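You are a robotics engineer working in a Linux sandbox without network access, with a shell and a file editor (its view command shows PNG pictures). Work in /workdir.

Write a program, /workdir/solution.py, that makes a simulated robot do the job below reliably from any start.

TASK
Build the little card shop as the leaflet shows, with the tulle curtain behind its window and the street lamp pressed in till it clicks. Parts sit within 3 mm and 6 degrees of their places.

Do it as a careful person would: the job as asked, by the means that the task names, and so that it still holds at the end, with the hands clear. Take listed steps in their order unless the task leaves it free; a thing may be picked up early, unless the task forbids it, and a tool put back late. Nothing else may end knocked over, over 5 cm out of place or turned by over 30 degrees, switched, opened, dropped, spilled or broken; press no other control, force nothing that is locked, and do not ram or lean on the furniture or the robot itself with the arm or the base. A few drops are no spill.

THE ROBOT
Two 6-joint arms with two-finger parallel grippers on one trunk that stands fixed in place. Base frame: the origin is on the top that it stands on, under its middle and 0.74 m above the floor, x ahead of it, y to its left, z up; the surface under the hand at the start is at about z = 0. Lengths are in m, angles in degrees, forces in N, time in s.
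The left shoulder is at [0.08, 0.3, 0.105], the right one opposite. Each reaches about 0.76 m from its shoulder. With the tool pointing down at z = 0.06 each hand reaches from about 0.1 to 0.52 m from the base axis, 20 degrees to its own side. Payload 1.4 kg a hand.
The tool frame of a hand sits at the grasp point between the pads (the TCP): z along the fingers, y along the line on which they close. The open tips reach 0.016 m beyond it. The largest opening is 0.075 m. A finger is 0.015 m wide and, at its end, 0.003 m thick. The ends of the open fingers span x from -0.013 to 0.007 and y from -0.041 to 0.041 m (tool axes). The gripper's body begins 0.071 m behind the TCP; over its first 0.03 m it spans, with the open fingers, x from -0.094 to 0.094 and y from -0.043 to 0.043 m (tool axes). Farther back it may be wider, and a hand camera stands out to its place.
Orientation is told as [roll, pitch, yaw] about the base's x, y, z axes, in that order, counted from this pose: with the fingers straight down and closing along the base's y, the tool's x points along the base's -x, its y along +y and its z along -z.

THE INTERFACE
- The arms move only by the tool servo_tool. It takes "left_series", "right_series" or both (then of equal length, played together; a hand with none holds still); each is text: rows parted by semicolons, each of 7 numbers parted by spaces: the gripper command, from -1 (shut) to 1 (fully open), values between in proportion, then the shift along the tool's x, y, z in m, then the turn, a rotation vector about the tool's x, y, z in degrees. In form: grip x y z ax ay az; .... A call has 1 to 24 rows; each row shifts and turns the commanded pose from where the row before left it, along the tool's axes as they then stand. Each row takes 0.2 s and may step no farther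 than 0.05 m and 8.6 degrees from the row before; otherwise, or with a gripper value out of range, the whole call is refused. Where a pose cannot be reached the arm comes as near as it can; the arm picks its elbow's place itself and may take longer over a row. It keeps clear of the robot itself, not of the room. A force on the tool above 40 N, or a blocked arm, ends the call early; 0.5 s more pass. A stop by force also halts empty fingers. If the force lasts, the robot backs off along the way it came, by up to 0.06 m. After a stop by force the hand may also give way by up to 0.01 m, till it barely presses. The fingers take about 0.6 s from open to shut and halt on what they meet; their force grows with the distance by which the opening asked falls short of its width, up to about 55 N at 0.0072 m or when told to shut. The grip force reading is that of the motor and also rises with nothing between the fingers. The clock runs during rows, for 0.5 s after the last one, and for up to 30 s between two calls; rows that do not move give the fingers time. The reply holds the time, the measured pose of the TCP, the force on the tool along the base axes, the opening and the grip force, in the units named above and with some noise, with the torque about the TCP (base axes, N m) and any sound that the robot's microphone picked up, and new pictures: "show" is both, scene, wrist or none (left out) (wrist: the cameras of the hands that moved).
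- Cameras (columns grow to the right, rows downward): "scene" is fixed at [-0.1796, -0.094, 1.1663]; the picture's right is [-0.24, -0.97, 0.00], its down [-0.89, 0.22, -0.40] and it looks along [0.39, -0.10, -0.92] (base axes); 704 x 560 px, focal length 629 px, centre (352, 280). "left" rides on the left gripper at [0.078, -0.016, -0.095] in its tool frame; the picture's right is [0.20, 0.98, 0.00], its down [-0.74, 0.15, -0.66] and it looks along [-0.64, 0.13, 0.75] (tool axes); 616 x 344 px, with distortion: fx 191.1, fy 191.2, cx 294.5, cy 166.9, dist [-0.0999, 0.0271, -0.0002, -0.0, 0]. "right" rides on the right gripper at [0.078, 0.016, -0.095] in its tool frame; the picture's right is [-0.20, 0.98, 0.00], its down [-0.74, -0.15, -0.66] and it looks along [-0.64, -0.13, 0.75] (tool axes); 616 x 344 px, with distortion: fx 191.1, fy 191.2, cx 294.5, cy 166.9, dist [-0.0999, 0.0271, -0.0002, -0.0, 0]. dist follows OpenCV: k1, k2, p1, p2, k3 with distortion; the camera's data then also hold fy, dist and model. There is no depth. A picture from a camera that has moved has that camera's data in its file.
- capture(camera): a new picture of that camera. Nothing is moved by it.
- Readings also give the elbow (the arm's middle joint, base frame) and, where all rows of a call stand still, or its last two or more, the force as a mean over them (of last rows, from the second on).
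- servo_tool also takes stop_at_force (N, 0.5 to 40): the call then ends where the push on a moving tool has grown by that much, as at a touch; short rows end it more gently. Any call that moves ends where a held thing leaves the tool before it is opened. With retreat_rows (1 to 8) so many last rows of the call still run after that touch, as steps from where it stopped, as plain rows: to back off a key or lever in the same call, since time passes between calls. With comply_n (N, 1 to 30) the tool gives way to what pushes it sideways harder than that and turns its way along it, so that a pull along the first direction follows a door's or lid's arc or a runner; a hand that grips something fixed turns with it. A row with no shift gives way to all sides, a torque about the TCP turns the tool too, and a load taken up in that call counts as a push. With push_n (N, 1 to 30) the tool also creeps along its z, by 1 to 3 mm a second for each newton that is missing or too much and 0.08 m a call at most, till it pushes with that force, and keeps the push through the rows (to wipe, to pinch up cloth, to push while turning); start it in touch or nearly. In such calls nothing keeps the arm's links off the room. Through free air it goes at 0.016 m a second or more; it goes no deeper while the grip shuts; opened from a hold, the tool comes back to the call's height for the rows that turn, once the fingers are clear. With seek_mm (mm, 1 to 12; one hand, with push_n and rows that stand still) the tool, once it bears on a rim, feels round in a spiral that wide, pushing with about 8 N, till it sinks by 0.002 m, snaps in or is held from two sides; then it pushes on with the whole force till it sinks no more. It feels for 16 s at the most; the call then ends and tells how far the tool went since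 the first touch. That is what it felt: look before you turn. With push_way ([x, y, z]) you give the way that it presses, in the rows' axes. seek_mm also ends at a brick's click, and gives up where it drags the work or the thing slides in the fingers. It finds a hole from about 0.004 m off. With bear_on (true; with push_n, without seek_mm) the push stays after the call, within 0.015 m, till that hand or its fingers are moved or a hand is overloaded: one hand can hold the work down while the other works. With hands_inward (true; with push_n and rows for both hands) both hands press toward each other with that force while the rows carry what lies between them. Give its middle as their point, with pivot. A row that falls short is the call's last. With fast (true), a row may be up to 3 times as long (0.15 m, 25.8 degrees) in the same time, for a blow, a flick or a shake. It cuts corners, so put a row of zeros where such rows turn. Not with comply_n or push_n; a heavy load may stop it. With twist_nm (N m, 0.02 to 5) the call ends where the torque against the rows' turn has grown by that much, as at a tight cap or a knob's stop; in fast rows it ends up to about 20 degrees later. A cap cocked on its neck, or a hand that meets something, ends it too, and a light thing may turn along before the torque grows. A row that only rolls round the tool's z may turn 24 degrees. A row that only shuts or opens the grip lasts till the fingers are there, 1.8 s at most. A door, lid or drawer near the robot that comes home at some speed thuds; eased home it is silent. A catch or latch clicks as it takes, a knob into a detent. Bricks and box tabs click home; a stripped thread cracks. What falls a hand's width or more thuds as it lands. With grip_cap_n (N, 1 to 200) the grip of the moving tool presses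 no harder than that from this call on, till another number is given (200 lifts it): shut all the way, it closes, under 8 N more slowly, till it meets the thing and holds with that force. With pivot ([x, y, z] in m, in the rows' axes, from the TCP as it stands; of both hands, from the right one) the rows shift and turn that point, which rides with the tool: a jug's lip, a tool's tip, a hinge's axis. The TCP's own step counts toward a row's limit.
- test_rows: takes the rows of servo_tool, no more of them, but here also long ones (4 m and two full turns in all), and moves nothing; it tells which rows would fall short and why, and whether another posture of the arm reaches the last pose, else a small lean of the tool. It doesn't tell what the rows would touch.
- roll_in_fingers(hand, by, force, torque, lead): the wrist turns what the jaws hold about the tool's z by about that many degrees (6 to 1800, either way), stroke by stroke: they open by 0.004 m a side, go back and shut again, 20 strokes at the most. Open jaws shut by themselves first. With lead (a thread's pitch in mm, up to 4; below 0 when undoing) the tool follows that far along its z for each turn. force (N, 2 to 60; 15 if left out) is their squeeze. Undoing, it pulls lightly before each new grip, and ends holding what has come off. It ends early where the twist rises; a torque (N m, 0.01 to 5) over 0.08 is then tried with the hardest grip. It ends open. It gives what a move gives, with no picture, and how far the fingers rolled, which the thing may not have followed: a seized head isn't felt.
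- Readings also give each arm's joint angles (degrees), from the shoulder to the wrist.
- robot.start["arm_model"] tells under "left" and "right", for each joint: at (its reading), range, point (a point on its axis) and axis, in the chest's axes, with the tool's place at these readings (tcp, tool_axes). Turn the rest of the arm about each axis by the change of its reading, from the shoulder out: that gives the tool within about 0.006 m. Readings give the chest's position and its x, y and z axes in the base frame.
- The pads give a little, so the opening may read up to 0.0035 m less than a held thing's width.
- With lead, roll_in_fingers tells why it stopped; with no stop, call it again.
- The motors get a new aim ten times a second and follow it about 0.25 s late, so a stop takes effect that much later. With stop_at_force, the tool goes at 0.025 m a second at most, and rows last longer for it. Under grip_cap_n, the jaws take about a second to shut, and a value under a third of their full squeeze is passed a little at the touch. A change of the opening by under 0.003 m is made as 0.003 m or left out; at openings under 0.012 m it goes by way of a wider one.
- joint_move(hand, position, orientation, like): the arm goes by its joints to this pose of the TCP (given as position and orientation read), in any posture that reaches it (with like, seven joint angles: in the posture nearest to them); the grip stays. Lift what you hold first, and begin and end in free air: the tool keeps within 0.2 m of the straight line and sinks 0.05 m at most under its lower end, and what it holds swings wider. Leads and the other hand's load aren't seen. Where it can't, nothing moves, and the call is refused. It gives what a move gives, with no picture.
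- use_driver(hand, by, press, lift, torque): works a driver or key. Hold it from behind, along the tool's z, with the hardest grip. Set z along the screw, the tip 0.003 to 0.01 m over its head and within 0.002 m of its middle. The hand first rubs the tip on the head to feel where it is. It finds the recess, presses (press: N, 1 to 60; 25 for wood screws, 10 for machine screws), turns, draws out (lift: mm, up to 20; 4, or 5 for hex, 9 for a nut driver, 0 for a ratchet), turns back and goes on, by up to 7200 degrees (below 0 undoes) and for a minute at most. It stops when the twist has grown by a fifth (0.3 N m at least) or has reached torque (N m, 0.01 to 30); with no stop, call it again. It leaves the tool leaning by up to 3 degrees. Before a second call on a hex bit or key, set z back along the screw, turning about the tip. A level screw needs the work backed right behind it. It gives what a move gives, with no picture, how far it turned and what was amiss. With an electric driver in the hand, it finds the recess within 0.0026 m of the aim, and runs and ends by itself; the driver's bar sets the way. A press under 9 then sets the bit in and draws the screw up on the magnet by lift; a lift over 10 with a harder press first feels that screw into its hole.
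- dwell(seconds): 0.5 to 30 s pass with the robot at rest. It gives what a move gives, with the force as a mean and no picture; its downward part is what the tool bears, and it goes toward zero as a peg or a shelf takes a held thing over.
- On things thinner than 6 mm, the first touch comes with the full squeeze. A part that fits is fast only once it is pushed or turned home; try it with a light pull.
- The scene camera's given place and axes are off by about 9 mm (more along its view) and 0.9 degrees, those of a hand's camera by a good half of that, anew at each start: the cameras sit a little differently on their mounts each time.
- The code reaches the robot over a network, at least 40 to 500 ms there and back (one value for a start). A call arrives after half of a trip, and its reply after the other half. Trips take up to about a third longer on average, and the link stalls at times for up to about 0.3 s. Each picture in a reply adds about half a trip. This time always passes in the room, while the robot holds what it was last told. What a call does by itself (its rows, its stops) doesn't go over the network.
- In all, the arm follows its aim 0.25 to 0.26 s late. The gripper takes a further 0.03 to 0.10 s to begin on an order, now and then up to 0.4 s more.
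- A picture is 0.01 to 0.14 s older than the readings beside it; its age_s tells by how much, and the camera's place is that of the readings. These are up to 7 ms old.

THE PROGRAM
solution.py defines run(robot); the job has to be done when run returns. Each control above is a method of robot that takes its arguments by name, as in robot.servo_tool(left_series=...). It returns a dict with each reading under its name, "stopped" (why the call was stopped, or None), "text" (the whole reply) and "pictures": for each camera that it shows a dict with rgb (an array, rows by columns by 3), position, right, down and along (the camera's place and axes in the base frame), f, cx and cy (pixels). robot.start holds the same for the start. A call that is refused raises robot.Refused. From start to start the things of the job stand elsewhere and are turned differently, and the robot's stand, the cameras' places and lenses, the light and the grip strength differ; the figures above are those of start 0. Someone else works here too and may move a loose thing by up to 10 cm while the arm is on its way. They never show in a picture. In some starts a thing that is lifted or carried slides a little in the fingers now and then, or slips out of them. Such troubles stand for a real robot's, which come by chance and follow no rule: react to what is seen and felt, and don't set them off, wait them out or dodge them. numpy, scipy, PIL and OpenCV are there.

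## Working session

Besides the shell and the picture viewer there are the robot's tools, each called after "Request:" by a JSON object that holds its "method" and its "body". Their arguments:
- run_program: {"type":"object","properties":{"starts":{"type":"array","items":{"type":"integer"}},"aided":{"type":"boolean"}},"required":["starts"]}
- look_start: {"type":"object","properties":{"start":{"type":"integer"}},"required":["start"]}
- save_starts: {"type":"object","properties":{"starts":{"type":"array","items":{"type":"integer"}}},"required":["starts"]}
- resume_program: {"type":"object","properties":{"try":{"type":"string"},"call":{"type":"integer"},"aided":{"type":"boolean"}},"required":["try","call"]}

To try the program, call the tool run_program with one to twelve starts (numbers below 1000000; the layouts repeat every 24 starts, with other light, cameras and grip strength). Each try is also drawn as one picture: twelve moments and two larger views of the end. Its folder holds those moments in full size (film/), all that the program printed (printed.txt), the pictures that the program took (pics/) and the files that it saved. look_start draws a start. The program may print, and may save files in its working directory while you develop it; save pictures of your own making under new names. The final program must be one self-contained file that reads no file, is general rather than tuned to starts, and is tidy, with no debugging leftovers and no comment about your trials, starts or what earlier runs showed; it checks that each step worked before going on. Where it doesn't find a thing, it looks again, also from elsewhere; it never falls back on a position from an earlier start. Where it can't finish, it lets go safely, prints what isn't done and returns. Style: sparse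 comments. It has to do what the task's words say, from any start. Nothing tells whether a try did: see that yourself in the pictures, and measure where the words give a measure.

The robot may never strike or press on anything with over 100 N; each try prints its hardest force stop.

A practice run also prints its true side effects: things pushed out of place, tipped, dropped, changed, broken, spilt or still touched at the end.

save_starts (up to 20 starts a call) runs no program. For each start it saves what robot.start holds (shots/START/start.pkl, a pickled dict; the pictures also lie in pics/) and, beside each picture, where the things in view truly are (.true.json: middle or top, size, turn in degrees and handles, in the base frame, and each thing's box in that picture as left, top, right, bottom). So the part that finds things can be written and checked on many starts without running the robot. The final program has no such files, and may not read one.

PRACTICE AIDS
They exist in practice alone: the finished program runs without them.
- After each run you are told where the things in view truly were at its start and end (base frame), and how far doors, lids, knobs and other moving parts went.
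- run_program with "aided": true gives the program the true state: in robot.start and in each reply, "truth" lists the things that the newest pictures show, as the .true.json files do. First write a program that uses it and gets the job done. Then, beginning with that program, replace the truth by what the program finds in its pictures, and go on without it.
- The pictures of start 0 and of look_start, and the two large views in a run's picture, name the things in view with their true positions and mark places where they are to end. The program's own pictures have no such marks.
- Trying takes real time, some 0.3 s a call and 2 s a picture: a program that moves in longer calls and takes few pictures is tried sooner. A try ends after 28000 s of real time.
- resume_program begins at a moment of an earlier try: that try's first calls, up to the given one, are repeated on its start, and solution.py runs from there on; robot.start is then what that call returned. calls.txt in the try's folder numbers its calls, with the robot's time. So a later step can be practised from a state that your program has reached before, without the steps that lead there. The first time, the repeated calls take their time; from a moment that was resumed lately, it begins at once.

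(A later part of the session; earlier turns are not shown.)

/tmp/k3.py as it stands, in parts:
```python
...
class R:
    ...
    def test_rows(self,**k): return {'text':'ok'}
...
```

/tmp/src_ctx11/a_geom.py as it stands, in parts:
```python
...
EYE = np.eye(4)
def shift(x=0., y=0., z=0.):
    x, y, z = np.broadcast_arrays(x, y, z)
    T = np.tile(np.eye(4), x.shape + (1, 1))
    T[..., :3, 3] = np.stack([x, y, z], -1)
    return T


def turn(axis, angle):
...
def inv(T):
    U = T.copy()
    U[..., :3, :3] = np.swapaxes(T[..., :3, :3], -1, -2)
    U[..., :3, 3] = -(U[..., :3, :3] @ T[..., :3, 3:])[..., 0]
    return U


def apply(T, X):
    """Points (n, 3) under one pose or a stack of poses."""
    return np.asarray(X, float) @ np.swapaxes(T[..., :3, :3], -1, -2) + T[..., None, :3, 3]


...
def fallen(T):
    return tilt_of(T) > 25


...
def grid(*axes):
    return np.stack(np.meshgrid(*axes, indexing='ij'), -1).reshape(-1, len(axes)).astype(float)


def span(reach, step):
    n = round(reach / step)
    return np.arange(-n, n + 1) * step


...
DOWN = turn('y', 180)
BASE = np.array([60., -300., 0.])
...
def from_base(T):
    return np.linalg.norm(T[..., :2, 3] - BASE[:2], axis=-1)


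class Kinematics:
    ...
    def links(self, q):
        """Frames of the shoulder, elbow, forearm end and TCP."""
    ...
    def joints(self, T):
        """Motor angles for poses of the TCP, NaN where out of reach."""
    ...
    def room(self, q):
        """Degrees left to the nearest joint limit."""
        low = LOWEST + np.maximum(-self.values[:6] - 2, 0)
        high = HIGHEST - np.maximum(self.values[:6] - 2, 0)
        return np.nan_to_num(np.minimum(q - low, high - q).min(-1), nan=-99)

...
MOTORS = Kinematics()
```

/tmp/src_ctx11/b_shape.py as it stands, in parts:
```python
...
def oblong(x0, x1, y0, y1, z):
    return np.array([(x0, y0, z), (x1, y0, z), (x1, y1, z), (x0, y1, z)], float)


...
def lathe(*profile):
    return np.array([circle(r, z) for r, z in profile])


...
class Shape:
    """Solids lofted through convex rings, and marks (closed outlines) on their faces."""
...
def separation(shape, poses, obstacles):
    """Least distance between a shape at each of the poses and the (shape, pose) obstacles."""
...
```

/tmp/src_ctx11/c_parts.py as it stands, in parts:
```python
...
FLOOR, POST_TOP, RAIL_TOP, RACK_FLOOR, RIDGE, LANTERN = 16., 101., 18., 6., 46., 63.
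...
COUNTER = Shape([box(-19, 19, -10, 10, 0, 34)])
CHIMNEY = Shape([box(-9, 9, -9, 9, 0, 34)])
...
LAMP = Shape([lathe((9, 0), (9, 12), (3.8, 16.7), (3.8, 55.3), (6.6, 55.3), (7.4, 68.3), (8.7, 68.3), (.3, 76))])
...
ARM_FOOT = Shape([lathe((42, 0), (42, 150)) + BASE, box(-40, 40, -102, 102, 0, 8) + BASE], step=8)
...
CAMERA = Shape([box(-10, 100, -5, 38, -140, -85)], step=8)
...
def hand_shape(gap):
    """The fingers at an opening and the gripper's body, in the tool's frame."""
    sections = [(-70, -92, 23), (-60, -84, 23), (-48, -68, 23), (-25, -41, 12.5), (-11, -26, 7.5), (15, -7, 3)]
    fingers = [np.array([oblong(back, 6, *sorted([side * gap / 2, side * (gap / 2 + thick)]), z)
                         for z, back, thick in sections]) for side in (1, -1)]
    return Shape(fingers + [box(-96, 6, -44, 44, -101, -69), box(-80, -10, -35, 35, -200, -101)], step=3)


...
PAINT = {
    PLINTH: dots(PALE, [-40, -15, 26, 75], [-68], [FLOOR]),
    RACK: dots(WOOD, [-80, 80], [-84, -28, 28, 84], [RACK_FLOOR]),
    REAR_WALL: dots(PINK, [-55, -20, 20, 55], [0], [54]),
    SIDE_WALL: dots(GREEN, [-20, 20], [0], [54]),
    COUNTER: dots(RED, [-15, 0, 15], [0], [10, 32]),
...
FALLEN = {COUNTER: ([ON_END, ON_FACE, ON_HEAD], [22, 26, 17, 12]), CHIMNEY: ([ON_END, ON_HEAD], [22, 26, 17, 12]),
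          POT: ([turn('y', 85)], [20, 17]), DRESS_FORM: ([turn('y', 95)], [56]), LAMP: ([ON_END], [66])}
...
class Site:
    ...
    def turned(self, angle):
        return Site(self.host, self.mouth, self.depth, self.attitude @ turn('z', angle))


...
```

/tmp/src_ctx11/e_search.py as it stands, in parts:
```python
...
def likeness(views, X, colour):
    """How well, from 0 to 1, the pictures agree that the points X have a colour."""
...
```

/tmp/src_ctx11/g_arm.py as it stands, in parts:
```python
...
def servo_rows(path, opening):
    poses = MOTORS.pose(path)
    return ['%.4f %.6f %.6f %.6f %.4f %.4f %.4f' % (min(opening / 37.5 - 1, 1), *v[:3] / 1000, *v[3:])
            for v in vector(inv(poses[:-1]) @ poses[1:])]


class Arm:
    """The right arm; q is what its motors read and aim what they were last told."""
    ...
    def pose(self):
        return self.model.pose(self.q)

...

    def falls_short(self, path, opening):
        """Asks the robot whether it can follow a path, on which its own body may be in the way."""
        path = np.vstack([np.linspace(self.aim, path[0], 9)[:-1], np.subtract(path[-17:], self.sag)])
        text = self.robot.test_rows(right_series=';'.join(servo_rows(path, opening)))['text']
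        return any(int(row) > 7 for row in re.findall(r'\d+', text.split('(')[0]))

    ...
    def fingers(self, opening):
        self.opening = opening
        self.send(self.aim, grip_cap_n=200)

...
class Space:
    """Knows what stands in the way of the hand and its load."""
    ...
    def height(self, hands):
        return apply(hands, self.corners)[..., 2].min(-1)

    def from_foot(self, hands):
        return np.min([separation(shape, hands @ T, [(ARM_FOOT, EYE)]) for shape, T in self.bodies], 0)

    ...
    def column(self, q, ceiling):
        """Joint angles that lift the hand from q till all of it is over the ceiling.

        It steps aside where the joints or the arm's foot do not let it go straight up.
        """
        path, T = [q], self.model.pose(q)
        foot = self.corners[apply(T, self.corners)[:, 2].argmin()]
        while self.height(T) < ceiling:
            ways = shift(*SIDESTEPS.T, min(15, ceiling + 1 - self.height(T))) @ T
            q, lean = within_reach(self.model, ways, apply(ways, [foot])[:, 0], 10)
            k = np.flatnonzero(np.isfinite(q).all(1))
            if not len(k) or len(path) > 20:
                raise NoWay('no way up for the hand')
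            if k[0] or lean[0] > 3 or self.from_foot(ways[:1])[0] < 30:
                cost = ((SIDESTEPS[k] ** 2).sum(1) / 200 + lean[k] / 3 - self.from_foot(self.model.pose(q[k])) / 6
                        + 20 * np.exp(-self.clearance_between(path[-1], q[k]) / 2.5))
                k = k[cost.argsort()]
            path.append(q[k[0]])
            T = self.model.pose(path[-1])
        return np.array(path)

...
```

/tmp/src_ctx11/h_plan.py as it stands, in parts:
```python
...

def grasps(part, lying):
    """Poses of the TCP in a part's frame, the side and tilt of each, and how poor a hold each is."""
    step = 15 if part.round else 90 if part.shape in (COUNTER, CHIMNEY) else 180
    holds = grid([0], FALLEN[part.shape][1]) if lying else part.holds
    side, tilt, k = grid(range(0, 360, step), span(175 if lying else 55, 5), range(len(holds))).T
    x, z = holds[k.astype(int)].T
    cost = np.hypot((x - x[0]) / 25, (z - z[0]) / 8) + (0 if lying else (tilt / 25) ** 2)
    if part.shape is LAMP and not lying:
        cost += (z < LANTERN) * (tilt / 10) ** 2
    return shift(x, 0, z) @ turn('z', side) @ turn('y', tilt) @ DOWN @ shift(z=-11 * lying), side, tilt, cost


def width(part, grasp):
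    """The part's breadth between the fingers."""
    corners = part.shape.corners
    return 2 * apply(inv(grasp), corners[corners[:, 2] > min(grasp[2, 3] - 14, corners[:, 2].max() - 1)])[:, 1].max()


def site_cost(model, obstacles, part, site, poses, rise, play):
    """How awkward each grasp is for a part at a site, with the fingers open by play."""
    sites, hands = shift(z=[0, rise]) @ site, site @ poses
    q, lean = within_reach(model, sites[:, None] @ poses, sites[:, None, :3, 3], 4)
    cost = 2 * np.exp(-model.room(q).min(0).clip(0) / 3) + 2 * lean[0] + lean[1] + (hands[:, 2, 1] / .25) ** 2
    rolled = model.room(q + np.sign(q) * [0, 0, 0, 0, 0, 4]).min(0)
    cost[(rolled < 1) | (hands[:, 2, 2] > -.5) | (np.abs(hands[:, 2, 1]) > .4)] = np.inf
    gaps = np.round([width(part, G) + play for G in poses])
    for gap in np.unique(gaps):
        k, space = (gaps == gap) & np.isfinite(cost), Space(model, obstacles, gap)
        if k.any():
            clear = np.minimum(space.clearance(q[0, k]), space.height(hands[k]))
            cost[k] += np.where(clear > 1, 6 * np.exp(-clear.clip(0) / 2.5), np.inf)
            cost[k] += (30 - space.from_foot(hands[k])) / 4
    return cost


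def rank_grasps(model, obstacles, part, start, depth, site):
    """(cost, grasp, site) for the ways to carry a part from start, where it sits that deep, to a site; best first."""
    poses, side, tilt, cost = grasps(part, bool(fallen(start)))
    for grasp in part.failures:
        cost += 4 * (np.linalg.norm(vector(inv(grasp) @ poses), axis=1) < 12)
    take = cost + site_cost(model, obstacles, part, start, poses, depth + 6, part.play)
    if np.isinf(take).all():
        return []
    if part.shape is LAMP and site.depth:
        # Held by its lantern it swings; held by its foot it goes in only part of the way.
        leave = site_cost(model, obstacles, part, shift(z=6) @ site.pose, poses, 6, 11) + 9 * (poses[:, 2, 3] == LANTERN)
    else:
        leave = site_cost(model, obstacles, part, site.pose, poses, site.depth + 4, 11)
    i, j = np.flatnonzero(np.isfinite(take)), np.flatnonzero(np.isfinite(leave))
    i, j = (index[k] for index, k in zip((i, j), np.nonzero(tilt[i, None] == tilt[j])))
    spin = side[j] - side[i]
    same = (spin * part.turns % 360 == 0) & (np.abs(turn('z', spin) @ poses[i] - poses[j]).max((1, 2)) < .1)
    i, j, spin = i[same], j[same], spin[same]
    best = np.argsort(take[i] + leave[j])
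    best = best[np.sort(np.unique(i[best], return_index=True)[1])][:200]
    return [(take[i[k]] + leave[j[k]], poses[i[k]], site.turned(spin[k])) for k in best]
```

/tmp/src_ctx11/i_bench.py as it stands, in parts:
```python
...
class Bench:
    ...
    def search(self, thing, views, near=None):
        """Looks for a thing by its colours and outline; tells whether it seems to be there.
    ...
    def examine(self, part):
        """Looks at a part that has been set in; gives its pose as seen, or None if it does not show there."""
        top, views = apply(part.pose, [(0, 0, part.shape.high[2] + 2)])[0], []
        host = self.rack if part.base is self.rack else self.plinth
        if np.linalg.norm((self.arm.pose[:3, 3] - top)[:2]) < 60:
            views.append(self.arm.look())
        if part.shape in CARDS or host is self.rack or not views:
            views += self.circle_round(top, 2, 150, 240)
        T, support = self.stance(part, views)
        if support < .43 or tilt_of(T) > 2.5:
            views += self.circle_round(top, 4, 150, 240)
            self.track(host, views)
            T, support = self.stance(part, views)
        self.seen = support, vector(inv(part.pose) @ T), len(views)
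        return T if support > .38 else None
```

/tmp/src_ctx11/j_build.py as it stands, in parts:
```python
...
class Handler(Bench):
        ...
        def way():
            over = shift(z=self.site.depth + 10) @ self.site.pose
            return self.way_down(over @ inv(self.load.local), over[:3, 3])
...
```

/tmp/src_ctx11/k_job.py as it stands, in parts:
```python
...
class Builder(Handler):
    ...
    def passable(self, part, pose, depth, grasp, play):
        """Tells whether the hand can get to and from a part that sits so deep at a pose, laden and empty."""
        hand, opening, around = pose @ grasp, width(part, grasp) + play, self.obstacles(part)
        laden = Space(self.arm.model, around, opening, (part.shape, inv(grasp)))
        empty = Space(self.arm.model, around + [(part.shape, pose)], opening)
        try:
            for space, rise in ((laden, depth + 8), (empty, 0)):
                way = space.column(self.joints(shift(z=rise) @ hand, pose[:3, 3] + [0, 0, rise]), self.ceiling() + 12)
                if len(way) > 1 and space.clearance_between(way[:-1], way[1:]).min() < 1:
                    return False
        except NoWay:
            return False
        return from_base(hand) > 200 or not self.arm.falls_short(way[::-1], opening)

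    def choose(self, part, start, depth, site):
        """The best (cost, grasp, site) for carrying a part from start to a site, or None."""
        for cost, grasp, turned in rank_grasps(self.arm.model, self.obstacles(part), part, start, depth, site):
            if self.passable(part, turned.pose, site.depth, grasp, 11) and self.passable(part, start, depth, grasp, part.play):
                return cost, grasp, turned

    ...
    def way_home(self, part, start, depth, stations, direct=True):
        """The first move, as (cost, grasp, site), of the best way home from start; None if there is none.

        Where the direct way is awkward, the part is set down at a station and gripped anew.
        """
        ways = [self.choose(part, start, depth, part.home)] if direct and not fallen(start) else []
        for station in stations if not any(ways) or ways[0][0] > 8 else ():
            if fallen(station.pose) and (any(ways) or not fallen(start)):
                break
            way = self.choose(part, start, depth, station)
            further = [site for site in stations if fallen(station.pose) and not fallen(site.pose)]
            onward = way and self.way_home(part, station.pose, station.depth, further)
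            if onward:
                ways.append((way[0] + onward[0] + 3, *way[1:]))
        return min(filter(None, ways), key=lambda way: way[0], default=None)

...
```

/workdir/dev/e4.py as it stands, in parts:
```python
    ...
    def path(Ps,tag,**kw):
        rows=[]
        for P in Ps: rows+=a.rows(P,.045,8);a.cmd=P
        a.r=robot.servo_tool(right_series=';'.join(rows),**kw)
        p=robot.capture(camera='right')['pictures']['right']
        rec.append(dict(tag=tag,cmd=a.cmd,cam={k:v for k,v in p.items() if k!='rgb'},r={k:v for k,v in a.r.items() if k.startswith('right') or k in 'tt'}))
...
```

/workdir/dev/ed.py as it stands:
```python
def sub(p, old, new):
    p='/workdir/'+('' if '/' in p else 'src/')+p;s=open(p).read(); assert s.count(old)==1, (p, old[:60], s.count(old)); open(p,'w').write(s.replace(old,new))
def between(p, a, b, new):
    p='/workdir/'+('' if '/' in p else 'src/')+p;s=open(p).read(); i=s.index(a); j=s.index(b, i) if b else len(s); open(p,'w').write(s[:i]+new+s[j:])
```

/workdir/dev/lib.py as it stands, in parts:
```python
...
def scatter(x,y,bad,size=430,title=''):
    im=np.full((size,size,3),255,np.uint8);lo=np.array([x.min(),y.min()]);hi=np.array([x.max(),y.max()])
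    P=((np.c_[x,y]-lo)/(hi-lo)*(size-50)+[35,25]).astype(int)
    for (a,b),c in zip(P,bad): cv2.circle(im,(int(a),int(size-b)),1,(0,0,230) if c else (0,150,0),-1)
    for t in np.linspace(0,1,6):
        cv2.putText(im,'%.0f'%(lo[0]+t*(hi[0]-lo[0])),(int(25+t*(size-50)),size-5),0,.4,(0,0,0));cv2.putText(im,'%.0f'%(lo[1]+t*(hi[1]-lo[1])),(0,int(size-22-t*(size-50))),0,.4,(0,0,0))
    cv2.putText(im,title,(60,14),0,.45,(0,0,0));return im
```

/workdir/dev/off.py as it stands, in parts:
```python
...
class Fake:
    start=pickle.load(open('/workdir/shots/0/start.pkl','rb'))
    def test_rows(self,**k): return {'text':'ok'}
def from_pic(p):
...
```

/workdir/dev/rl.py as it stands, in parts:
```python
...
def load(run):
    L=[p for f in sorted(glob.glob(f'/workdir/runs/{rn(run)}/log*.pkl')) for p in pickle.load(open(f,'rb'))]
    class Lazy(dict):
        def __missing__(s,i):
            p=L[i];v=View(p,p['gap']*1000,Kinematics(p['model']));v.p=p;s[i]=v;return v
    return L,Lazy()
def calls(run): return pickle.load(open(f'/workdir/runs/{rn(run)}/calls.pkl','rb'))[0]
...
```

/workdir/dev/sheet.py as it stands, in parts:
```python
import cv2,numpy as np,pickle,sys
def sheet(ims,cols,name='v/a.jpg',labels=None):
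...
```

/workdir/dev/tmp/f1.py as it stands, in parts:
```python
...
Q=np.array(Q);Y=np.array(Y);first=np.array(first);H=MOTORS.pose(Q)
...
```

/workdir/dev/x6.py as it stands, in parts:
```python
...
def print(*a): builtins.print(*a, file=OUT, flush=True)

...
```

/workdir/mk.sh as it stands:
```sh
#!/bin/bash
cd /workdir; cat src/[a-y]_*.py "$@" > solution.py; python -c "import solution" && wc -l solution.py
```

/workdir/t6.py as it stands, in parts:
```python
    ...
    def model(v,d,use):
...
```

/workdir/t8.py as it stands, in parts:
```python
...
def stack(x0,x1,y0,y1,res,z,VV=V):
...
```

View /tmp/o.png

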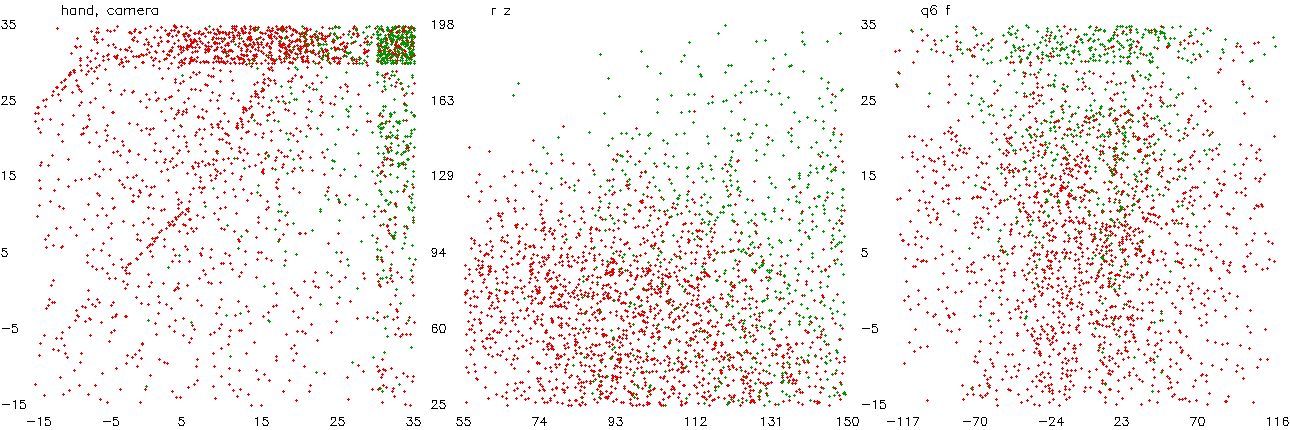

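```bash
cd /workdir && cat > dev/tmp/f2.py <<'E'
import sys;sys.path.insert(0,'/workdir/dev/tmp')
from f1 import *
from scipy.optimize import minimize
S,E,Fo,H=MOTORS.links(Q)
def seg(P,a,b):
    d=(b-a)[:,None];t=np.clip(((P-a[:,None])*d).sum(-1)/(d*d).sum(-1),0,1);return np.linalg.norm(P-a[:,None]-t[...,None]*d,axis=-1)
Z=shift(*BASE)@turn('z',Q[:,0])
def dist(x,K):
    sp=x[:4*K].reshape(K,4);P=apply(H,sp[:,:3]);y=x[4*K:]
    o=np.ones((len(Q),1))
    d1=seg(P,o*(BASE+[y[0],y[1],-50]),o*(BASE+[y[0],y[1],y[2]]))-40
    d2=seg(P,apply(Z,[y[3:6]])[:,0],apply(Z,[y[6:9]])[:,0])-y[9]
    d3=seg(P,apply(S,[y[10:13]])[:,0],apply(S,[(0,0,264)])[:,0])-y[13]
    return np.stack([d1,d2,d3],-1)-sp[:,3,None]
def loss(x,K,s):
    d=dist(x,K).reshape(len(Q),-1);m=d.min(1);m=m-s/2*np.log(np.exp(-(d-m[:,None])/(s/2)).sum(1))
    p=1/(1+np.exp(np.clip(m/s,-30,30)));p=.003+p*.99+ (1-p)*.03*(~first)
    return -np.where(Y,np.log(p),np.log(1-p)).mean()+1e-7*((x-x0)**2).sum()
K=7
x0=np.r_[0,0,0,25, 0,25,-85,35, 0,-25,-85,35, 78,16,-100,25, -44,0,-120,45, -80,0,-85,30, -15,0,-40,35,   0,0,60, 20,-20,105,20,20,105,40, 0,0,30,30].astype(float)
x=x0
for s in (4,2,1): x=minimize(loss,x,args=(K,s),method='L-BFGS-B',options=dict(maxiter=150,maxfun=1e6,eps=1e-4,ftol=1e-12,gtol=1e-9)).x;d=dist(x,K);m=d.reshape(len(Q),-1).min(1);print(s,loss(x,K,s),((m<0)!=Y).mean(),((m<0)!=Y)[first].mean())
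print(x[:4*K].reshape(K,4),x[4*K:]);print(np.bincount(d.reshape(len(Q),-1).argmin(1)[np.abs(m)<8],minlength=3*K).reshape(K,3))
pickle.dump(x,open('/tmp/x.pkl','wb'))
E
time python dev/tmp/f2.py
```

```text
Counter({"row : the arm would meet the robot's body": 199, 'every row is in reach': 1})
4 0.297725393830281 0.12333333333333334 0.13730569948186527
2 0.3270015610698105 0.11416666666666667 0.12176165803108809
1 0.37326232521550906 0.11666666666666667 0.12046632124352331
[[  36.66   58.69  -23.42   -6.73]
 [ -14.44   50.89  -78.88   42.79]
 [ -18.27  -50.25  -94.04   39.74]
 [  65.71   15.41 -124.68   32.98]
 [ -43.85    0.13 -120.05   45.23]
 [ -80.     -0.    -85.     30.  ]
 [  -5.34  -40.01  -27.39   30.66]] [  1.98   4.76  59.93  13.19   2.54 112.79  65.96   1.17  70.04  13.91  13.47   1.67  26.7   33.91]
[[  0   9  36]
 [  0  19  77]
 [  0   4  49]
 [  1   0 248]
 [  0   0   0]
 [  0   0   0]
 [  0  85  68]]
real	2m7.629s
user	2m51.061s
sys	0m0.072s
```

```bash
cd /workdir && cat > dev/x15.py <<'E'


import pickle
def run(robot):
    arm = Arm(robot); rng = np.random.default_rng(0); n = 20000; u = lambda a, b: rng.uniform(a, b, n); out = []
    A = shift(*BASE) @ turn('z', u(-90, 30)); B = shift(0, 0, u(25, 120)) @ turn('z', u(-100, 100)) @ turn('y', u(-10, 55)) @ turn('x', u(-10, 10)) @ DOWN
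    R = np.arange(135, 52, -5.)
    q = MOTORS.joints(A[:, None] @ shift(R) @ B[:, None]); ok = MOTORS.room(q) > .5
    K = np.flatnonzero(ok[:, :12].all(1))
    for gap, ks in ((32, K[:700]), (10, K[:100]), (60, K[:100])):
        arm.fingers(gap)
        for k in ks:
            m = np.r_[ok[k], False].argmin()
            text = robot.test_rows(right_series=';'.join(servo_rows(np.vstack([np.linspace(arm.aim, q[k, 0], 9)[:-1], q[k, :m]]), 32)))['text']
            out.append((gap, k, q[k, :m], text))
    pickle.dump(out, open('tr.pkl', 'wb'))
E
./mk.sh dev/x15.py
```

```text
1973 solution.py
```

Request:
{"method": "run_program", "body": {"starts": [2], "aided": true}}

```text
start 2: the program ran to its end; ended at 387 s after 903 calls; force stops 0; side effects: none; picture: runs/038_start2/film.png
truly, at the start (base frame, m): shop plinth middle [0.256, -0.348, 0.051], turned -97.0 degrees; striped rear wall middle [0.438, -0.128, 0.048], turned -90.0 degrees; short side wall middle [0.27, -0.168, 0.048], turned -90.0 degrees; short side wall middle [0.326, -0.088, 0.048], turned -90.0 degrees; shop front wall middle [0.382, -0.128, 0.048], turned -90.0 degrees; tulle curtain middle [0.214, -0.168, 0.045], turned -90.0 degrees; arched gate middle [0.212, -0.078, 0.04], turned -90.0 degrees; little shop counter middle [0.402, -0.458, 0.017], turned 118.0 degrees; little rose pot middle [0.44, -0.37, 0.016], turned 174.0 degrees; little rose pot middle [0.073, -0.577, 0.016], turned 152.0 degrees; lattice roof middle [0.381, -0.652, 0.023], turned -106.0 degrees; roof sign middle [0.268, -0.083, 0.024], turned -90.0 degrees; brick chimney middle [0.233, -0.552, 0.017], turned 106.0 degrees; little street lamp middle [0.277, -0.646, 0.038], turned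 87.0 degrees; blue house page middle [0.37, 0.295, 0.005], turned -92.0 degrees; card shop leaflet middle [0.581, -0.356, 0.133], turned -87.0 degrees
truly, at the end (base frame, m): shop plinth middle [0.256, -0.348, 0.051], turned -97.0 degrees; striped rear wall middle [0.438, -0.128, 0.048], turned -90.0 degrees; short side wall middle [0.27, -0.168, 0.048], turned -90.0 degrees; short side wall middle [0.326, -0.088, 0.048], turned -90.0 degrees; shop front wall middle [0.382, -0.128, 0.048], turned -90.0 degrees; tulle curtain middle [0.214, -0.168, 0.045], turned -90.0 degrees; arched gate middle [0.212, -0.078, 0.04], turned -90.0 degrees; little shop counter middle [0.402, -0.458, 0.017], turned 118.0 degrees; little rose pot middle [0.44, -0.37, 0.016], turned 174.0 degrees; little rose pot middle [0.073, -0.577, 0.016], turned 152.0 degrees; lattice roof middle [0.381, -0.652, 0.023], turned -106.0 degrees; roof sign middle [0.268, -0.083, 0.024], turned -90.0 degrees; brick chimney middle [0.233, -0.552, 0.017], turned 106.0 degrees; little street lamp middle [0.277, -0.646, 0.038], turned 87.0 degrees; blue house page middle [0.37, 0.295, 0.005], turned -92.0 degrees; card shop leaflet middle [0.581, -0.356, 0.133], turned -87.0 degrees
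```

```bash
cd /workdir && cat > dev/tmp/f3.py <<'E'
import sys;sys.path.insert(0,'/workdir/dev')
from lib import *
from collections import Counter
D=pickle.load(open('/workdir/runs/038_start2/tr.pkl','rb'));R={}
for gap,k,q,t in D:
    m=re.search(r'\(row (\d+): (.*?); short by ([\d.]+) m and ([\d.]+)',t)
    R[gap,k]=(q,)+((int(m[1])-8,m[2],float(m[3])*1000,float(m[4])) if m else (99,'',0,0))
if __name__=='__main__':
    print(Counter(r[2] for r in R.values()),Counter(r[3] for r in R.values() if 0<r[1]<99),Counter(r[4] for r in R.values() if 0<r[1]<99))
    for (g,k) in list(R)[:22]: print([R[g,k][1::2] for g in (10,32,60)],R[g,k][0][0].round())
E
python dev/tmp/f3.py
```

```text
Counter({"the arm would meet the robot's body": 897, '': 3}) Counter({5.0: 326, 4.0: 218, 7.0: 100, 3.0: 91, 6.0: 89, 8.0: 24}) Counter({0.0: 848})
[(10, 7.0), (6, 4.0), (3, 4.0)] [-71. -20. 134.  68.  86.  25.]
[(9, 5.0), (9, 5.0), (9, 5.0)] [ 39.   2. 121.  83. 103.  -9.]
[(14, 4.0), (14, 4.0), (14, 4.0)] [-29.  33. 114.  85.  80.   1.]
[(12, 4.0), (11, 5.0), (9, 5.0)] [ 12. -20. 127.  76.  94. -31.]
[(11, 4.0), (10, 4.0), (9, 6.0)] [-43. -10. 133.  68.  84.  32.]
[(12, 4.0), (11, 5.0), (10, 4.0)] [  4. -13. 125.  77.  80.  15.]
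[(11, 5.0), (11, 5.0), (11, 5.0)] [ 24.  27. 116.  87. 102.  -6.]
[(8, 5.0), (8, 5.0), (8, 5.0)] [ 31.  -0. 132.  73. 110. -23.]
[(9, 7.0), (7, 7.0), (4, 7.0)] [ 50. -22. 142.  67. 107. -49.]
[(11, 3.0), (11, 3.0), (11, 3.0)] [-19.  -5. 126.  74.  97.   8.]
[(1, 4.0), (0, 3.0), (0, 9.0)] [-109.    6.  143.   67.   58.   34.]
[(15, 4.0), (12, 7.0), (7, 4.0)] [-54.  21. 118.  83.  82.  13.]
[(5, 6.0), (4, 4.0), (4, 5.0)] [-47.  15. 129.  70. 109. -15.]
[(13, 6.0), (11, 4.0), (9, 3.0)] [-47.   8. 131.  75.  66.  21.]
[(10, 5.0), (10, 5.0), (10, 5.0)] [ 18.  25. 123.  79. 110. -15.]
[(12, 4.0), (10, 4.0), (8, 5.0)] [-37. -18. 128.  77.  81.  32.]
[(13, 7.0), (11, 7.0), (8, 4.0)] [-78.  -0. 128.  79.  70.  28.]
[(2, 7.0), (2, 7.0), (2, 7.0)] [ 39. -32. 146.  56.  88. -37.]
[(13, 7.0), (10, 3.0), (8, 7.0)] [ 21.  -9. 130.  78. 106. -43.]
[(8, 6.0), (8, 7.0), (5, 7.0)] [-54.  -3. 143.  65.  65.  44.]
[(12, 7.0), (10, 7.0), (8, 7.0)] [-50. -29. 130.  75.  97.  53.]
[(5, 4.0), (4, 8.0), (8, 7.0)] [-96.  -8. 130.  75.  83.  46.]
```

```bash
cd /workdir && cat > dev/tmp/f4.py <<'E'
import sys;sys.path.insert(0,'/workdir/dev/tmp')
from f3 import *
Q=[];G=[];KK=[]
for (g,k),(q,i,_,s,_) in R.items():
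    if 1<i<99:
        t=i-s/5;j=int(t);Q.append(q[j]+(t-j)*(q[j+1]-q[j]));G.append(g);KK.append(k)
Q=np.array(Q);G=np.array(G);S,E,Fo,H=MOTORS.links(Q);Z=shift(*BASE)@turn('z',Q[:,0]);n=len(Q)
def seg(P,a,b):
    d=(b-a)[:,None];t=np.clip(((P-a[:,None])*d).sum(-1)/((d*d).sum(-1)+1e-9),0,1);return np.linalg.norm(P-a[:,None]-t[...,None]*d,axis=-1)
if __name__=='__main__':
    r=from_base(H);ims=[]
    for P,t in (((0,0,0),'tcp'),((-30,0,-30),'finger'),((78,16,-95),'cam')):
        X=apply(H,[P])[:,0]-BASE;ims.append(scatter(np.hypot(X[:,0],X[:,1])[G==32],X[G==32,2],Q[G==32,5]>0,title=t))
    X=apply(inv(S)@H,[(78,16,-95)])[:,0];i2=[scatter(X[:,0],X[:,1],X[:,2]>60,title='cam in upper arm xy'),scatter(X[:,0],X[:,2],X[:,1]>0,title='cam in upper arm xz')]
    X=apply(H,[(-30,0,-30)])[:,0]-BASE;i2.append(scatter(X[G==32,0],X[G==32,1],X[G==32,2]>90,title='finger xy'))
    cv2.imwrite('/tmp/o.png',np.vstack([np.hstack(ims),np.hstack(i2)]))
E
python dev/tmp/f4.py
```

```text
(no output)
```

View /tmp/o.png

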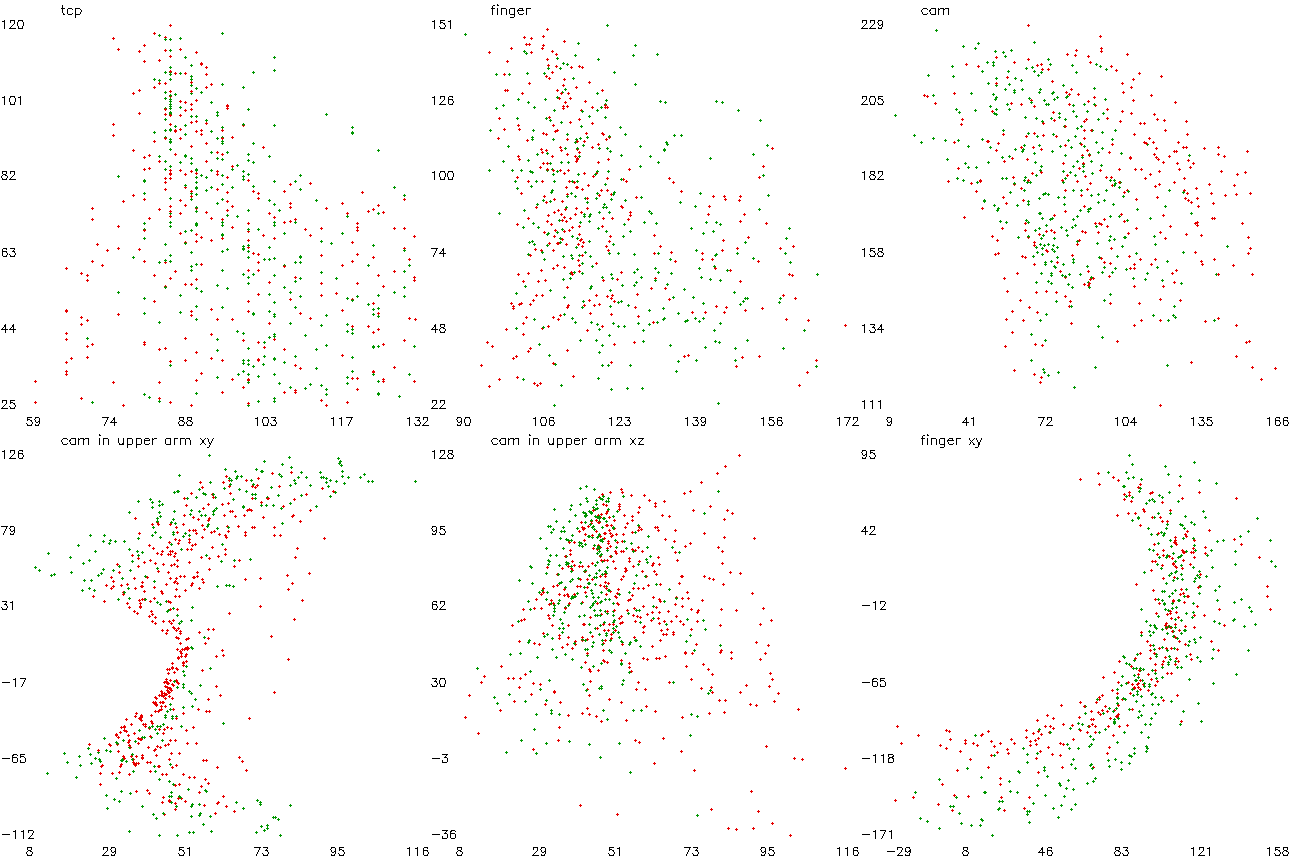

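```bash
cd /workdir && cat > dev/tmp/f5.py <<'E'
import sys;sys.path.insert(0,'/workdir/dev/tmp')
from f4 import *
def boxd(P,lo,hi):
    d=np.maximum(lo-P,P-hi);return np.linalg.norm(np.maximum(d,0),axis=-1)+np.minimum(d.max(-1),0)
def fp(g):
    s=hand_shape(g);return np.vstack([np.linspace(r[:-1],r[1:],4).reshape(-1,3) for r in s.lofts[:2]])
FP=np.array([apply(h,fp(int(g))) for h,g in zip(H,G)]);FZ=apply(inv(Z),FP);FS=apply(inv(S),FP);FB=FP-BASE
def parts(x):
    # base hull, link 1, shoulder drum, camera vs upper arm
    z=FB[...,2];hull=np.maximum.reduce([(np.abs(FB[...,0])-x[0])*np.cos(x[1])+z*np.sin(x[1]),(np.abs(FB[...,1])-x[2])*np.cos(x[3])+z*np.sin(x[3]),
        (np.abs(FB[...,0])*np.cos(x[4])+np.abs(FB[...,1])*np.sin(x[4])-x[5])*np.cos(x[6])+z*np.sin(x[6])])
    d0=hull.min(1)
    d1=np.hypot(np.hypot(FZ[...,0],FZ[...,1]),np.maximum(z-x[7],0)).min(1)-x[8]
    d2=np.hypot(np.maximum(np.hypot(FS[...,0],FS[...,2])-x[9],0),np.maximum(np.abs(FS[...,1])-x[10],0)).min(1)-x[11]
    C=apply(inv(S)@H,np.linspace(x[12:15],x[15:18],8));d3=boxd(C,np.array([-30,-x[18],-0]),np.array([x[19],x[18],260])).min(1)-x[20]
    d4=np.hypot(np.maximum(np.hypot(C[...,0],C[...,2])-x[9],0),np.maximum(np.abs(C[...,1])-x[10],0)).min(1)-x[21]
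    return np.stack([d0,d1,d2,d3,d4],1)
x0=np.array([65,.05,130,.75,.5,90,.4,60,60,32,35,25,78,16,-95,70,16,-120,20,20,30,30.])
if __name__=='__main__':
    best=None;rng=np.random.default_rng(0)
    for it in range(4):
        r=least_squares(lambda x:np.r_[parts(x).min(1),(x-x0)/(np.abs(x0)*.3+.3)*.3],x0*(1+.1*rng.normal(size=len(x0))*(it>0)),loss='soft_l1',x_scale=np.abs(x0)+.2,diff_step=1e-3,max_nfev=40)
        if best is None or r.cost<best.cost: best=r
        print(r.cost)
    x=best.x;d=parts(x);print(x);pickle.dump(x,open('/tmp/x.pkl','wb'))
    for j in range(5): k=d.argmin(1)==j;print(j,k.sum(),np.percentile(d.min(1)[k],[2,10,50,90,98]) if k.any() else '')
E
time python dev/tmp/f5.py
```

```text
18.544268233915
984.5369520837437
17.40370957624784
2287.222104317001
[  25.8    -0.17  225.61    1.2     0.98   71.98   -0.51   86.94   35.4   -31.76  -12.52   78.32  -44.01    0.   -166.31   -1.27    3.43 -159.44  -50.95  212.49   50.95   29.95]
0 3 [-0.18 -0.17 -0.13 -0.08 -0.07]
1 1 [-0.07 -0.07 -0.07 -0.07 -0.07]
2 2 [-0.03 -0.03 -0.03 -0.03 -0.03]
3 820 [-0.01 -0.   -0.    0.    0.  ]
4 0 
real	0m53.821s
user	0m57.182s
sys	0m8.078s
```

```bash
cd /workdir && sed -i "s/max_nfev=40)/max_nfev=60,bounds=(x0-W,x0+W))/; s/^if __name__/W=np.array([40,.5,60,.6,.5,50,.5,50,30,30,25,25,30,25,30,40,25,40,15,15,25,25])\nif __name__/; s/x0\*(1+.1\*rng.normal(size=len(x0))\*(it>0))/x0+W*rng.uniform(-.3,.3,len(x0))*(it>0)/" dev/tmp/f5.py && time python dev/tmp/f5.py
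```

```text
1232.4451604876454
1200.7963245578874
1166.3059563998358
1167.0412354800378
[  32.34   -0.13  190.      1.04    1.     95.41   -0.1    60.     43.09   17.5    10.     30.09   78.24   14.12 -124.9    71.62   25.23 -128.52    5.     28.86   34.76   51.58]
0 182 [-6.68 -4.17  0.12  5.68  9.21]
1 9 [-6.85 -3.22 -0.17  3.13  4.17]
2 413 [-4.01 -2.55 -0.01  2.67  7.31]
3 209 [-5.22 -3.45  0.03  3.    6.45]
4 13 [-2.2  -0.38 -0.11  1.38  4.24]
real	1m7.296s
user	1m9.510s
sys	0m11.500s
```

```bash
cd /workdir && cat > dev/x15.py <<'E'


def run(robot):
    arm = Arm(robot); R = np.arange(95, 20, -5.)
    for gap, z, back in ((30, 56, 0), (30, 56, 11), (39, 56, 11), (36, 22, 11)):
        arm.fingers(gap); print(gap, z, back)
        for tilt in (20, 30, 40, 50, 60):
            o = []
            for side in (-45, -30, -15, 0, 15, 30, 45):
                T = shift(*BASE) @ turn('z', 24) @ shift(R, 0, z) @ turn('z', side) @ turn('y', tilt) @ DOWN @ shift(z=-back)
                q = MOTORS.joints(T); m = np.r_[MOTORS.room(q) > .3, False].argmin()
                if not m: o.append('  -- '); continue
                t = robot.test_rows(right_series=';'.join(servo_rows(np.vstack([np.linspace(arm.aim, q[0], 9)[:-1], q[:m]]), 32)))['text']
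                f = re.search(r'\(row (\d+): (.*?); short by ([\d.]+) m', t)
                o.append('%4.0f ' % (R[0] - 5 * (int(f[1]) - 8) + 1000 * float(f[3])) if f else '%4.0fj' % R[m - 1])
            print(tilt, ''.join(o), 'h %.0f' % Space(MOTORS, [], gap).height(T[0]))
E
./mk.sh dev/x15.py; python - <<'E'
import pickle,glob,numpy as np
np.set_printoptions(precision=1,suppress=True,linewidth=170)
M=[]
for f in sorted(glob.glob('/workdir/runs/0[23]*/calls.pkl')):
    try: S=pickle.load(open(f,'rb'))[1];M.append(S[max(S)]['model'])
    except Exception as e: pass
M=np.array([m for m in M if len(m)==15]);print(len(M),M.std(0),M.min(0),M.max(0))
E
```

```text
1973 solution.py
40 [0.  0.3 0.3 1.7 1.3 1.9 2.4 2.2 5.7 0.3 0.3 0.3 1.1 0.1 0.3] [ -0.   -0.2  -0.6  -3.2  -2.3  -5.6  -6.6  -2.1 -12.   -0.7  -0.8  -0.8  -1.9  -0.2  -1.7] [ 0.   1.1  0.6  3.2  2.9  1.9  2.9  5.6 13.4  0.4  0.3  0.3  3.6  0.4 -0.3]
```

Request:
{"method": "run_program", "body": {"starts": [2], "aided": true}}

```text
start 2: the program ran to its end; ended at 61 s after 134 calls; force stops 0; side effects: none; picture: runs/039_start2/film.png
truly, at the start (base frame, m): shop plinth middle [0.256, -0.348, 0.051], turned -97.0 degrees; striped rear wall middle [0.438, -0.128, 0.048], turned -90.0 degrees; short side wall middle [0.27, -0.168, 0.048], turned -90.0 degrees; short side wall middle [0.326, -0.088, 0.048], turned -90.0 degrees; shop front wall middle [0.382, -0.128, 0.048], turned -90.0 degrees; tulle curtain middle [0.214, -0.168, 0.045], turned -90.0 degrees; arched gate middle [0.212, -0.078, 0.04], turned -90.0 degrees; little shop counter middle [0.402, -0.458, 0.017], turned 118.0 degrees; little rose pot middle [0.44, -0.37, 0.016], turned 174.0 degrees; little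 rose pot middle [0.073, -0.577, 0.016], turned 152.0 degrees; lattice roof middle [0.381, -0.652, 0.023], turned -106.0 degrees; roof sign middle [0.268, -0.083, 0.024], turned -90.0 degrees; brick chimney middle [0.233, -0.552, 0.017], turned 106.0 degrees; little street lamp middle [0.277, -0.646, 0.038], turned 87.0 degrees; blue house page middle [0.37, 0.295, 0.005], turned -92.0 degrees; card shop leaflet middle [0.581, -0.356, 0.133], turned -87.0 degrees
truly, at the end (base frame, m): shop plinth middle [0.256, -0.348, 0.051], turned -97.0 degrees; striped rear wall middle [0.438, -0.128, 0.048], turned -90.0 degrees; short side wall middle [0.27, -0.168, 0.048], turned -90.0 degrees; short side wall middle [0.326, -0.088, 0.048], turned -90.0 degrees; shop front wall middle [0.382, -0.128, 0.048], turned -90.0 degrees; tulle curtain middle [0.214, -0.168, 0.045], turned -90.0 degrees; arched gate middle [0.212, -0.078, 0.04], turned -90.0 degrees; little shop counter middle [0.402, -0.458, 0.017], turned 118.0 degrees; little rose pot middle [0.44, -0.37, 0.016], turned 174.0 degrees; little rose pot middle [0.073, -0.577, 0.016], turned 152.0 degrees; lattice roof middle [0.381, -0.652, 0.023], turned -106.0 degrees; roof sign middle [0.268, -0.083, 0.024], turned -90.0 degrees; brick chimney middle [0.233, -0.552, 0.017], turned 106.0 degrees; little street lamp middle [0.277, -0.646, 0.038], turned 87.0 degrees; blue house page middle [0.37, 0.295, 0.005], turned -92.0 degrees; card shop leaflet middle [0.581, -0.356, 0.133], turned -87.0 degrees
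30 56 0
20   80   70   84  105  109  106  103  h 40
30   74   65   74   90   99   95   94  h 40
40   65   64   65   80   88   88   91  h 40
50   69   65   60   70   79   81   86  h 27
60   70   65   60   64   72   76   80  h 7
30 56 11
20   78   70   74   94  102   99   91  h 50
30   70   65   65   84   90   89   89  h 49
40   65   60   60   74   80   80   84  h 48
50   60   55   55   64   70   74   77  h 34
60   60   --   --   --   --   --   71  h 13
39 56 11
20   80   70   74   94  102   99   91  h 50
30   74   65   65   84   90   89   89  h 49
40   65   60   60   74   80   80   84  h 48
50   64   60   55   64   70   74   77  h 34
60   63   --   --   --   --   --   71  h 13
36 22 11
20   65   73   98  115  120  120  119  h 16
30   55   65   80   94   99  101  105  h 15
40   55   58   65   75   80   80   89  h 14
50   54   48   54   60   65   71   75  h -0
60   50   45   44   49   54   60   71  h -21
```

```bash
cd /workdir && cat > dev/tmp/f6.py <<'E'
import sys;sys.path.insert(0,'/workdir/dev/tmp')
from f4 import *
def fs(foot):
    o=np.zeros(n)
    for g in (10,32,60): o[G==g]=separation(hand_shape(g),H[G==g],[(foot,EYE)])
    return o
c=apply(inv(S)@H,[(75,20,-126)])[:,0];cam=np.hypot(c[:,0]-22,c[:,1])-41
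for foot in (ARM_FOOT,Shape([lathe((42,0),(42,60),(54,90),(54,120),(42,150))+BASE,np.array([oblong(-40,40,-102,102,0),oblong(-40,40,-102,102,20),oblong(-36,36,-36,36,70)])+BASE],step=8)):
    f=fs(foot);d=np.minimum(f,cam+15);print(np.percentile(d,[1,10,25,50,75,90,99]),np.percentile(cam,[1,5,10,20,25]))
X=H[:,:3,3]-BASE;k=cam>6
cv2.imwrite('/tmp/o.png',np.hstack([scatter(X[k,2],f[k],Q[k,5]>0,title='z'),scatter(np.degrees(np.arctan2(X[k,1],X[k,0])),f[k],X[k,2]>65,title='dir'),scatter(Q[k,5],f[k],X[k,2]>65,title='q6')]))
E
python dev/tmp/f6.py
```

```text
[ 2.27  9.16 13.1  16.44 20.02 24.58 30.  ] [0.03 1.39 2.37 6.53 7.83]
[-2.91  4.72  6.86  9.36 12.97 19.56 29.53] [0.03 1.39 2.37 6.53 7.83]
```

View /tmp/o.png

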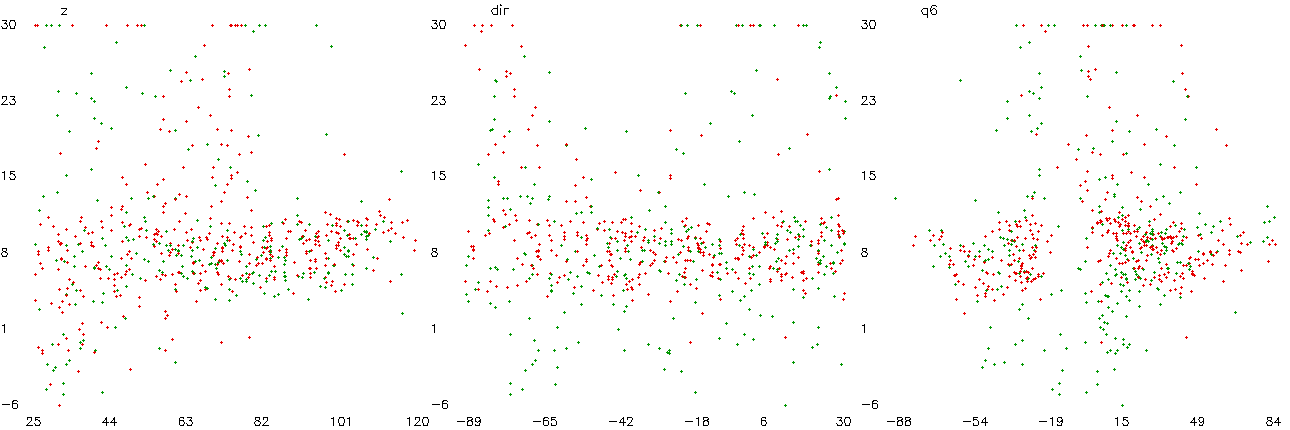

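```bash
cd /workdir/dev && cat > /tmp/ed1.py <<'E'
from ed import *
between('g_arm.py','    def from_foot(self, hands):','        bones =','''    def from_foot(self, q):
        """How far the hand is from the arm's foot, and its camera from the upper arm."""
        shoulder, *_, hands = MOTORS.links(q)
        x, y, _ = apply(inv(shoulder) @ hands, [(75, 20, -126)])[:, 0].T
        return np.min([np.hypot(x - 22, y) - 29] + [separation(shape, hands @ T, [(ARM_FOOT, EYE)])
                                                    for shape, T in self.bodies if shape is not CAMERA], 0)

    def clearance(self, q):
        q = np.reshape(q, (-1, 6))
        shoulder, elbow, forearm, hands = self.model.links(q)
        out = [separation(shape, hands @ T, self.obstacles) for shape, T in self.bodies] + [self.from_foot(q)]
''')
sub('g_arm.py','self.from_foot(ways[:1])[0] < 30','self.from_foot(q[:1])[0] < 30')
sub('g_arm.py','self.from_foot(self.model.pose(q[k])) / 6','self.from_foot(q[k]) / 4')
sub('h_plan.py','space.from_foot(hands[k])','space.from_foot(q[0, k])')
between('h_plan.py','def grasps(part, lying):','def width','''def by_tips(pose):
    """Tells whether only the fingertips can get at a part: it has fallen, or stands right at the arm's foot."""
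    return bool(fallen(pose) or from_base(pose) < 82)


def grasps(part, tips):
    """Poses of the TCP in a part's frame, the side and tilt of each, and how poor a hold each is."""
    step = 15 if part.round else 90 if part.shape in (COUNTER, CHIMNEY) else 180
    holds = grid([0], FALLEN[part.shape][1]) if tips else part.holds
    side, tilt, k = grid(range(0, 360, step), span(175 if tips else 55, 5), range(len(holds))).T
    x, z = holds[k.astype(int)].T
    cost = np.hypot((x - x[0]) / 25, (z - z[0]) / 8) + (0 if tips else (tilt / 25) ** 2)
    if part.shape is LAMP and not tips:
        cost += (z < LANTERN) * (tilt / 10) ** 2
    return shift(x, 0, z) @ turn('z', side) @ turn('y', tilt) @ DOWN @ shift(z=-11 * tips), side, tilt, cost


''')
sub('h_plan.py','grasps(part, bool(fallen(start)))','grasps(part, by_tips(start))')
sub('k_job.py','if direct and not fallen(start) else','if direct and not by_tips(start) else')
sub('k_job.py','''        return from_base(hand) > 200 or not self.arm.falls_short(way[::-1], opening)
''','''        if from_base(hand) > 200:
            return True
        if not self.load and abs(self.arm.opening - opening) > 3:
            self.arm.fingers(opening)
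        return not self.arm.falls_short(way[::-1])
''')
sub('k_job.py','''if self.passable(part, turned.pose, site.depth, grasp, 11) and self.passable(part, start, depth, grasp, part.play):''','''if self.passable(part, start, depth, grasp, part.play) and self.passable(part, turned.pose, site.depth, grasp, 11):''')
sub('g_arm.py','def falls_short(self, path, opening):','def falls_short(self, path):')
sub('g_arm.py',"servo_rows(path, opening)))['text']","servo_rows(path, self.opening)))['text']")
sub('i_bench.py','''        return T if support > .38 else None''','''        colours = [likeness(views, apply(T, [point]), colour)[0] for point, colour in PAINT.get(part.shape, [])]
        return T if support + .2 * np.mean(colours or [0]) > .38 else None''')
E
PYTHONPATH=. python /tmp/ed1.py && cd .. && ./mk.sh && cp dev/tmp/p1.py /tmp/ && sed -i 's/Pool(4)/Pool(2)/; s/    def test_rows/    def servo_tool(self,**k): return dict(R.start,stopped=None,text="")\n    def test_rows/' dev/tmp/p2.py && sed -i 's/    def test_rows/    def servo_tool(self,**k): return dict(self.start,stopped=None,text="")\n    def test_rows/' dev/off.py && export OMP_NUM_THREADS=1 && time python dev/tmp/p2.py $(seq 0 23)
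```

```text
1972 solution.py
0   10s 1
1   9s 2
2 dress form 8.0 t-0 >[ 150. -678.] 178 | dress form 0.0 t-0 | front wall 7.3 t-0  14s 8
3   11s 4
4   11s 3
5 front wall 5.7 t-0  12s 6
6 front wall 5.4 t-0  11s 5
7   11s 4
8   9s 1
9   12s 9
10   11s 4
11 left pot 7.0 t15 | right pot 8.1 t10  19s 9
12   10s 2
13   8s 5
14 chimney ?  8s 2
15   10s 5
16 front wall 13.4 t10 >[15 56] 180 | front wall 1.8 t-10  11s 3
17   11s 3
18 front wall 5.4 t-0  13s 6
19 front wall 6.7 t-15  11s 6
20 front wall 5.4 t-0 | sign 6.2 t-15  11s 7
21 front wall 6.5 t-0 >[15 56] 180 | front wall 1.9 t-10  12s 2
22   8s 2
23 lamp 10.8 t-35 >[ 348. -456.] 122 | lamp 0.8 t-0  15s 6
real	2m19.910s
user	4m19.119s
sys	0m5.007s
```

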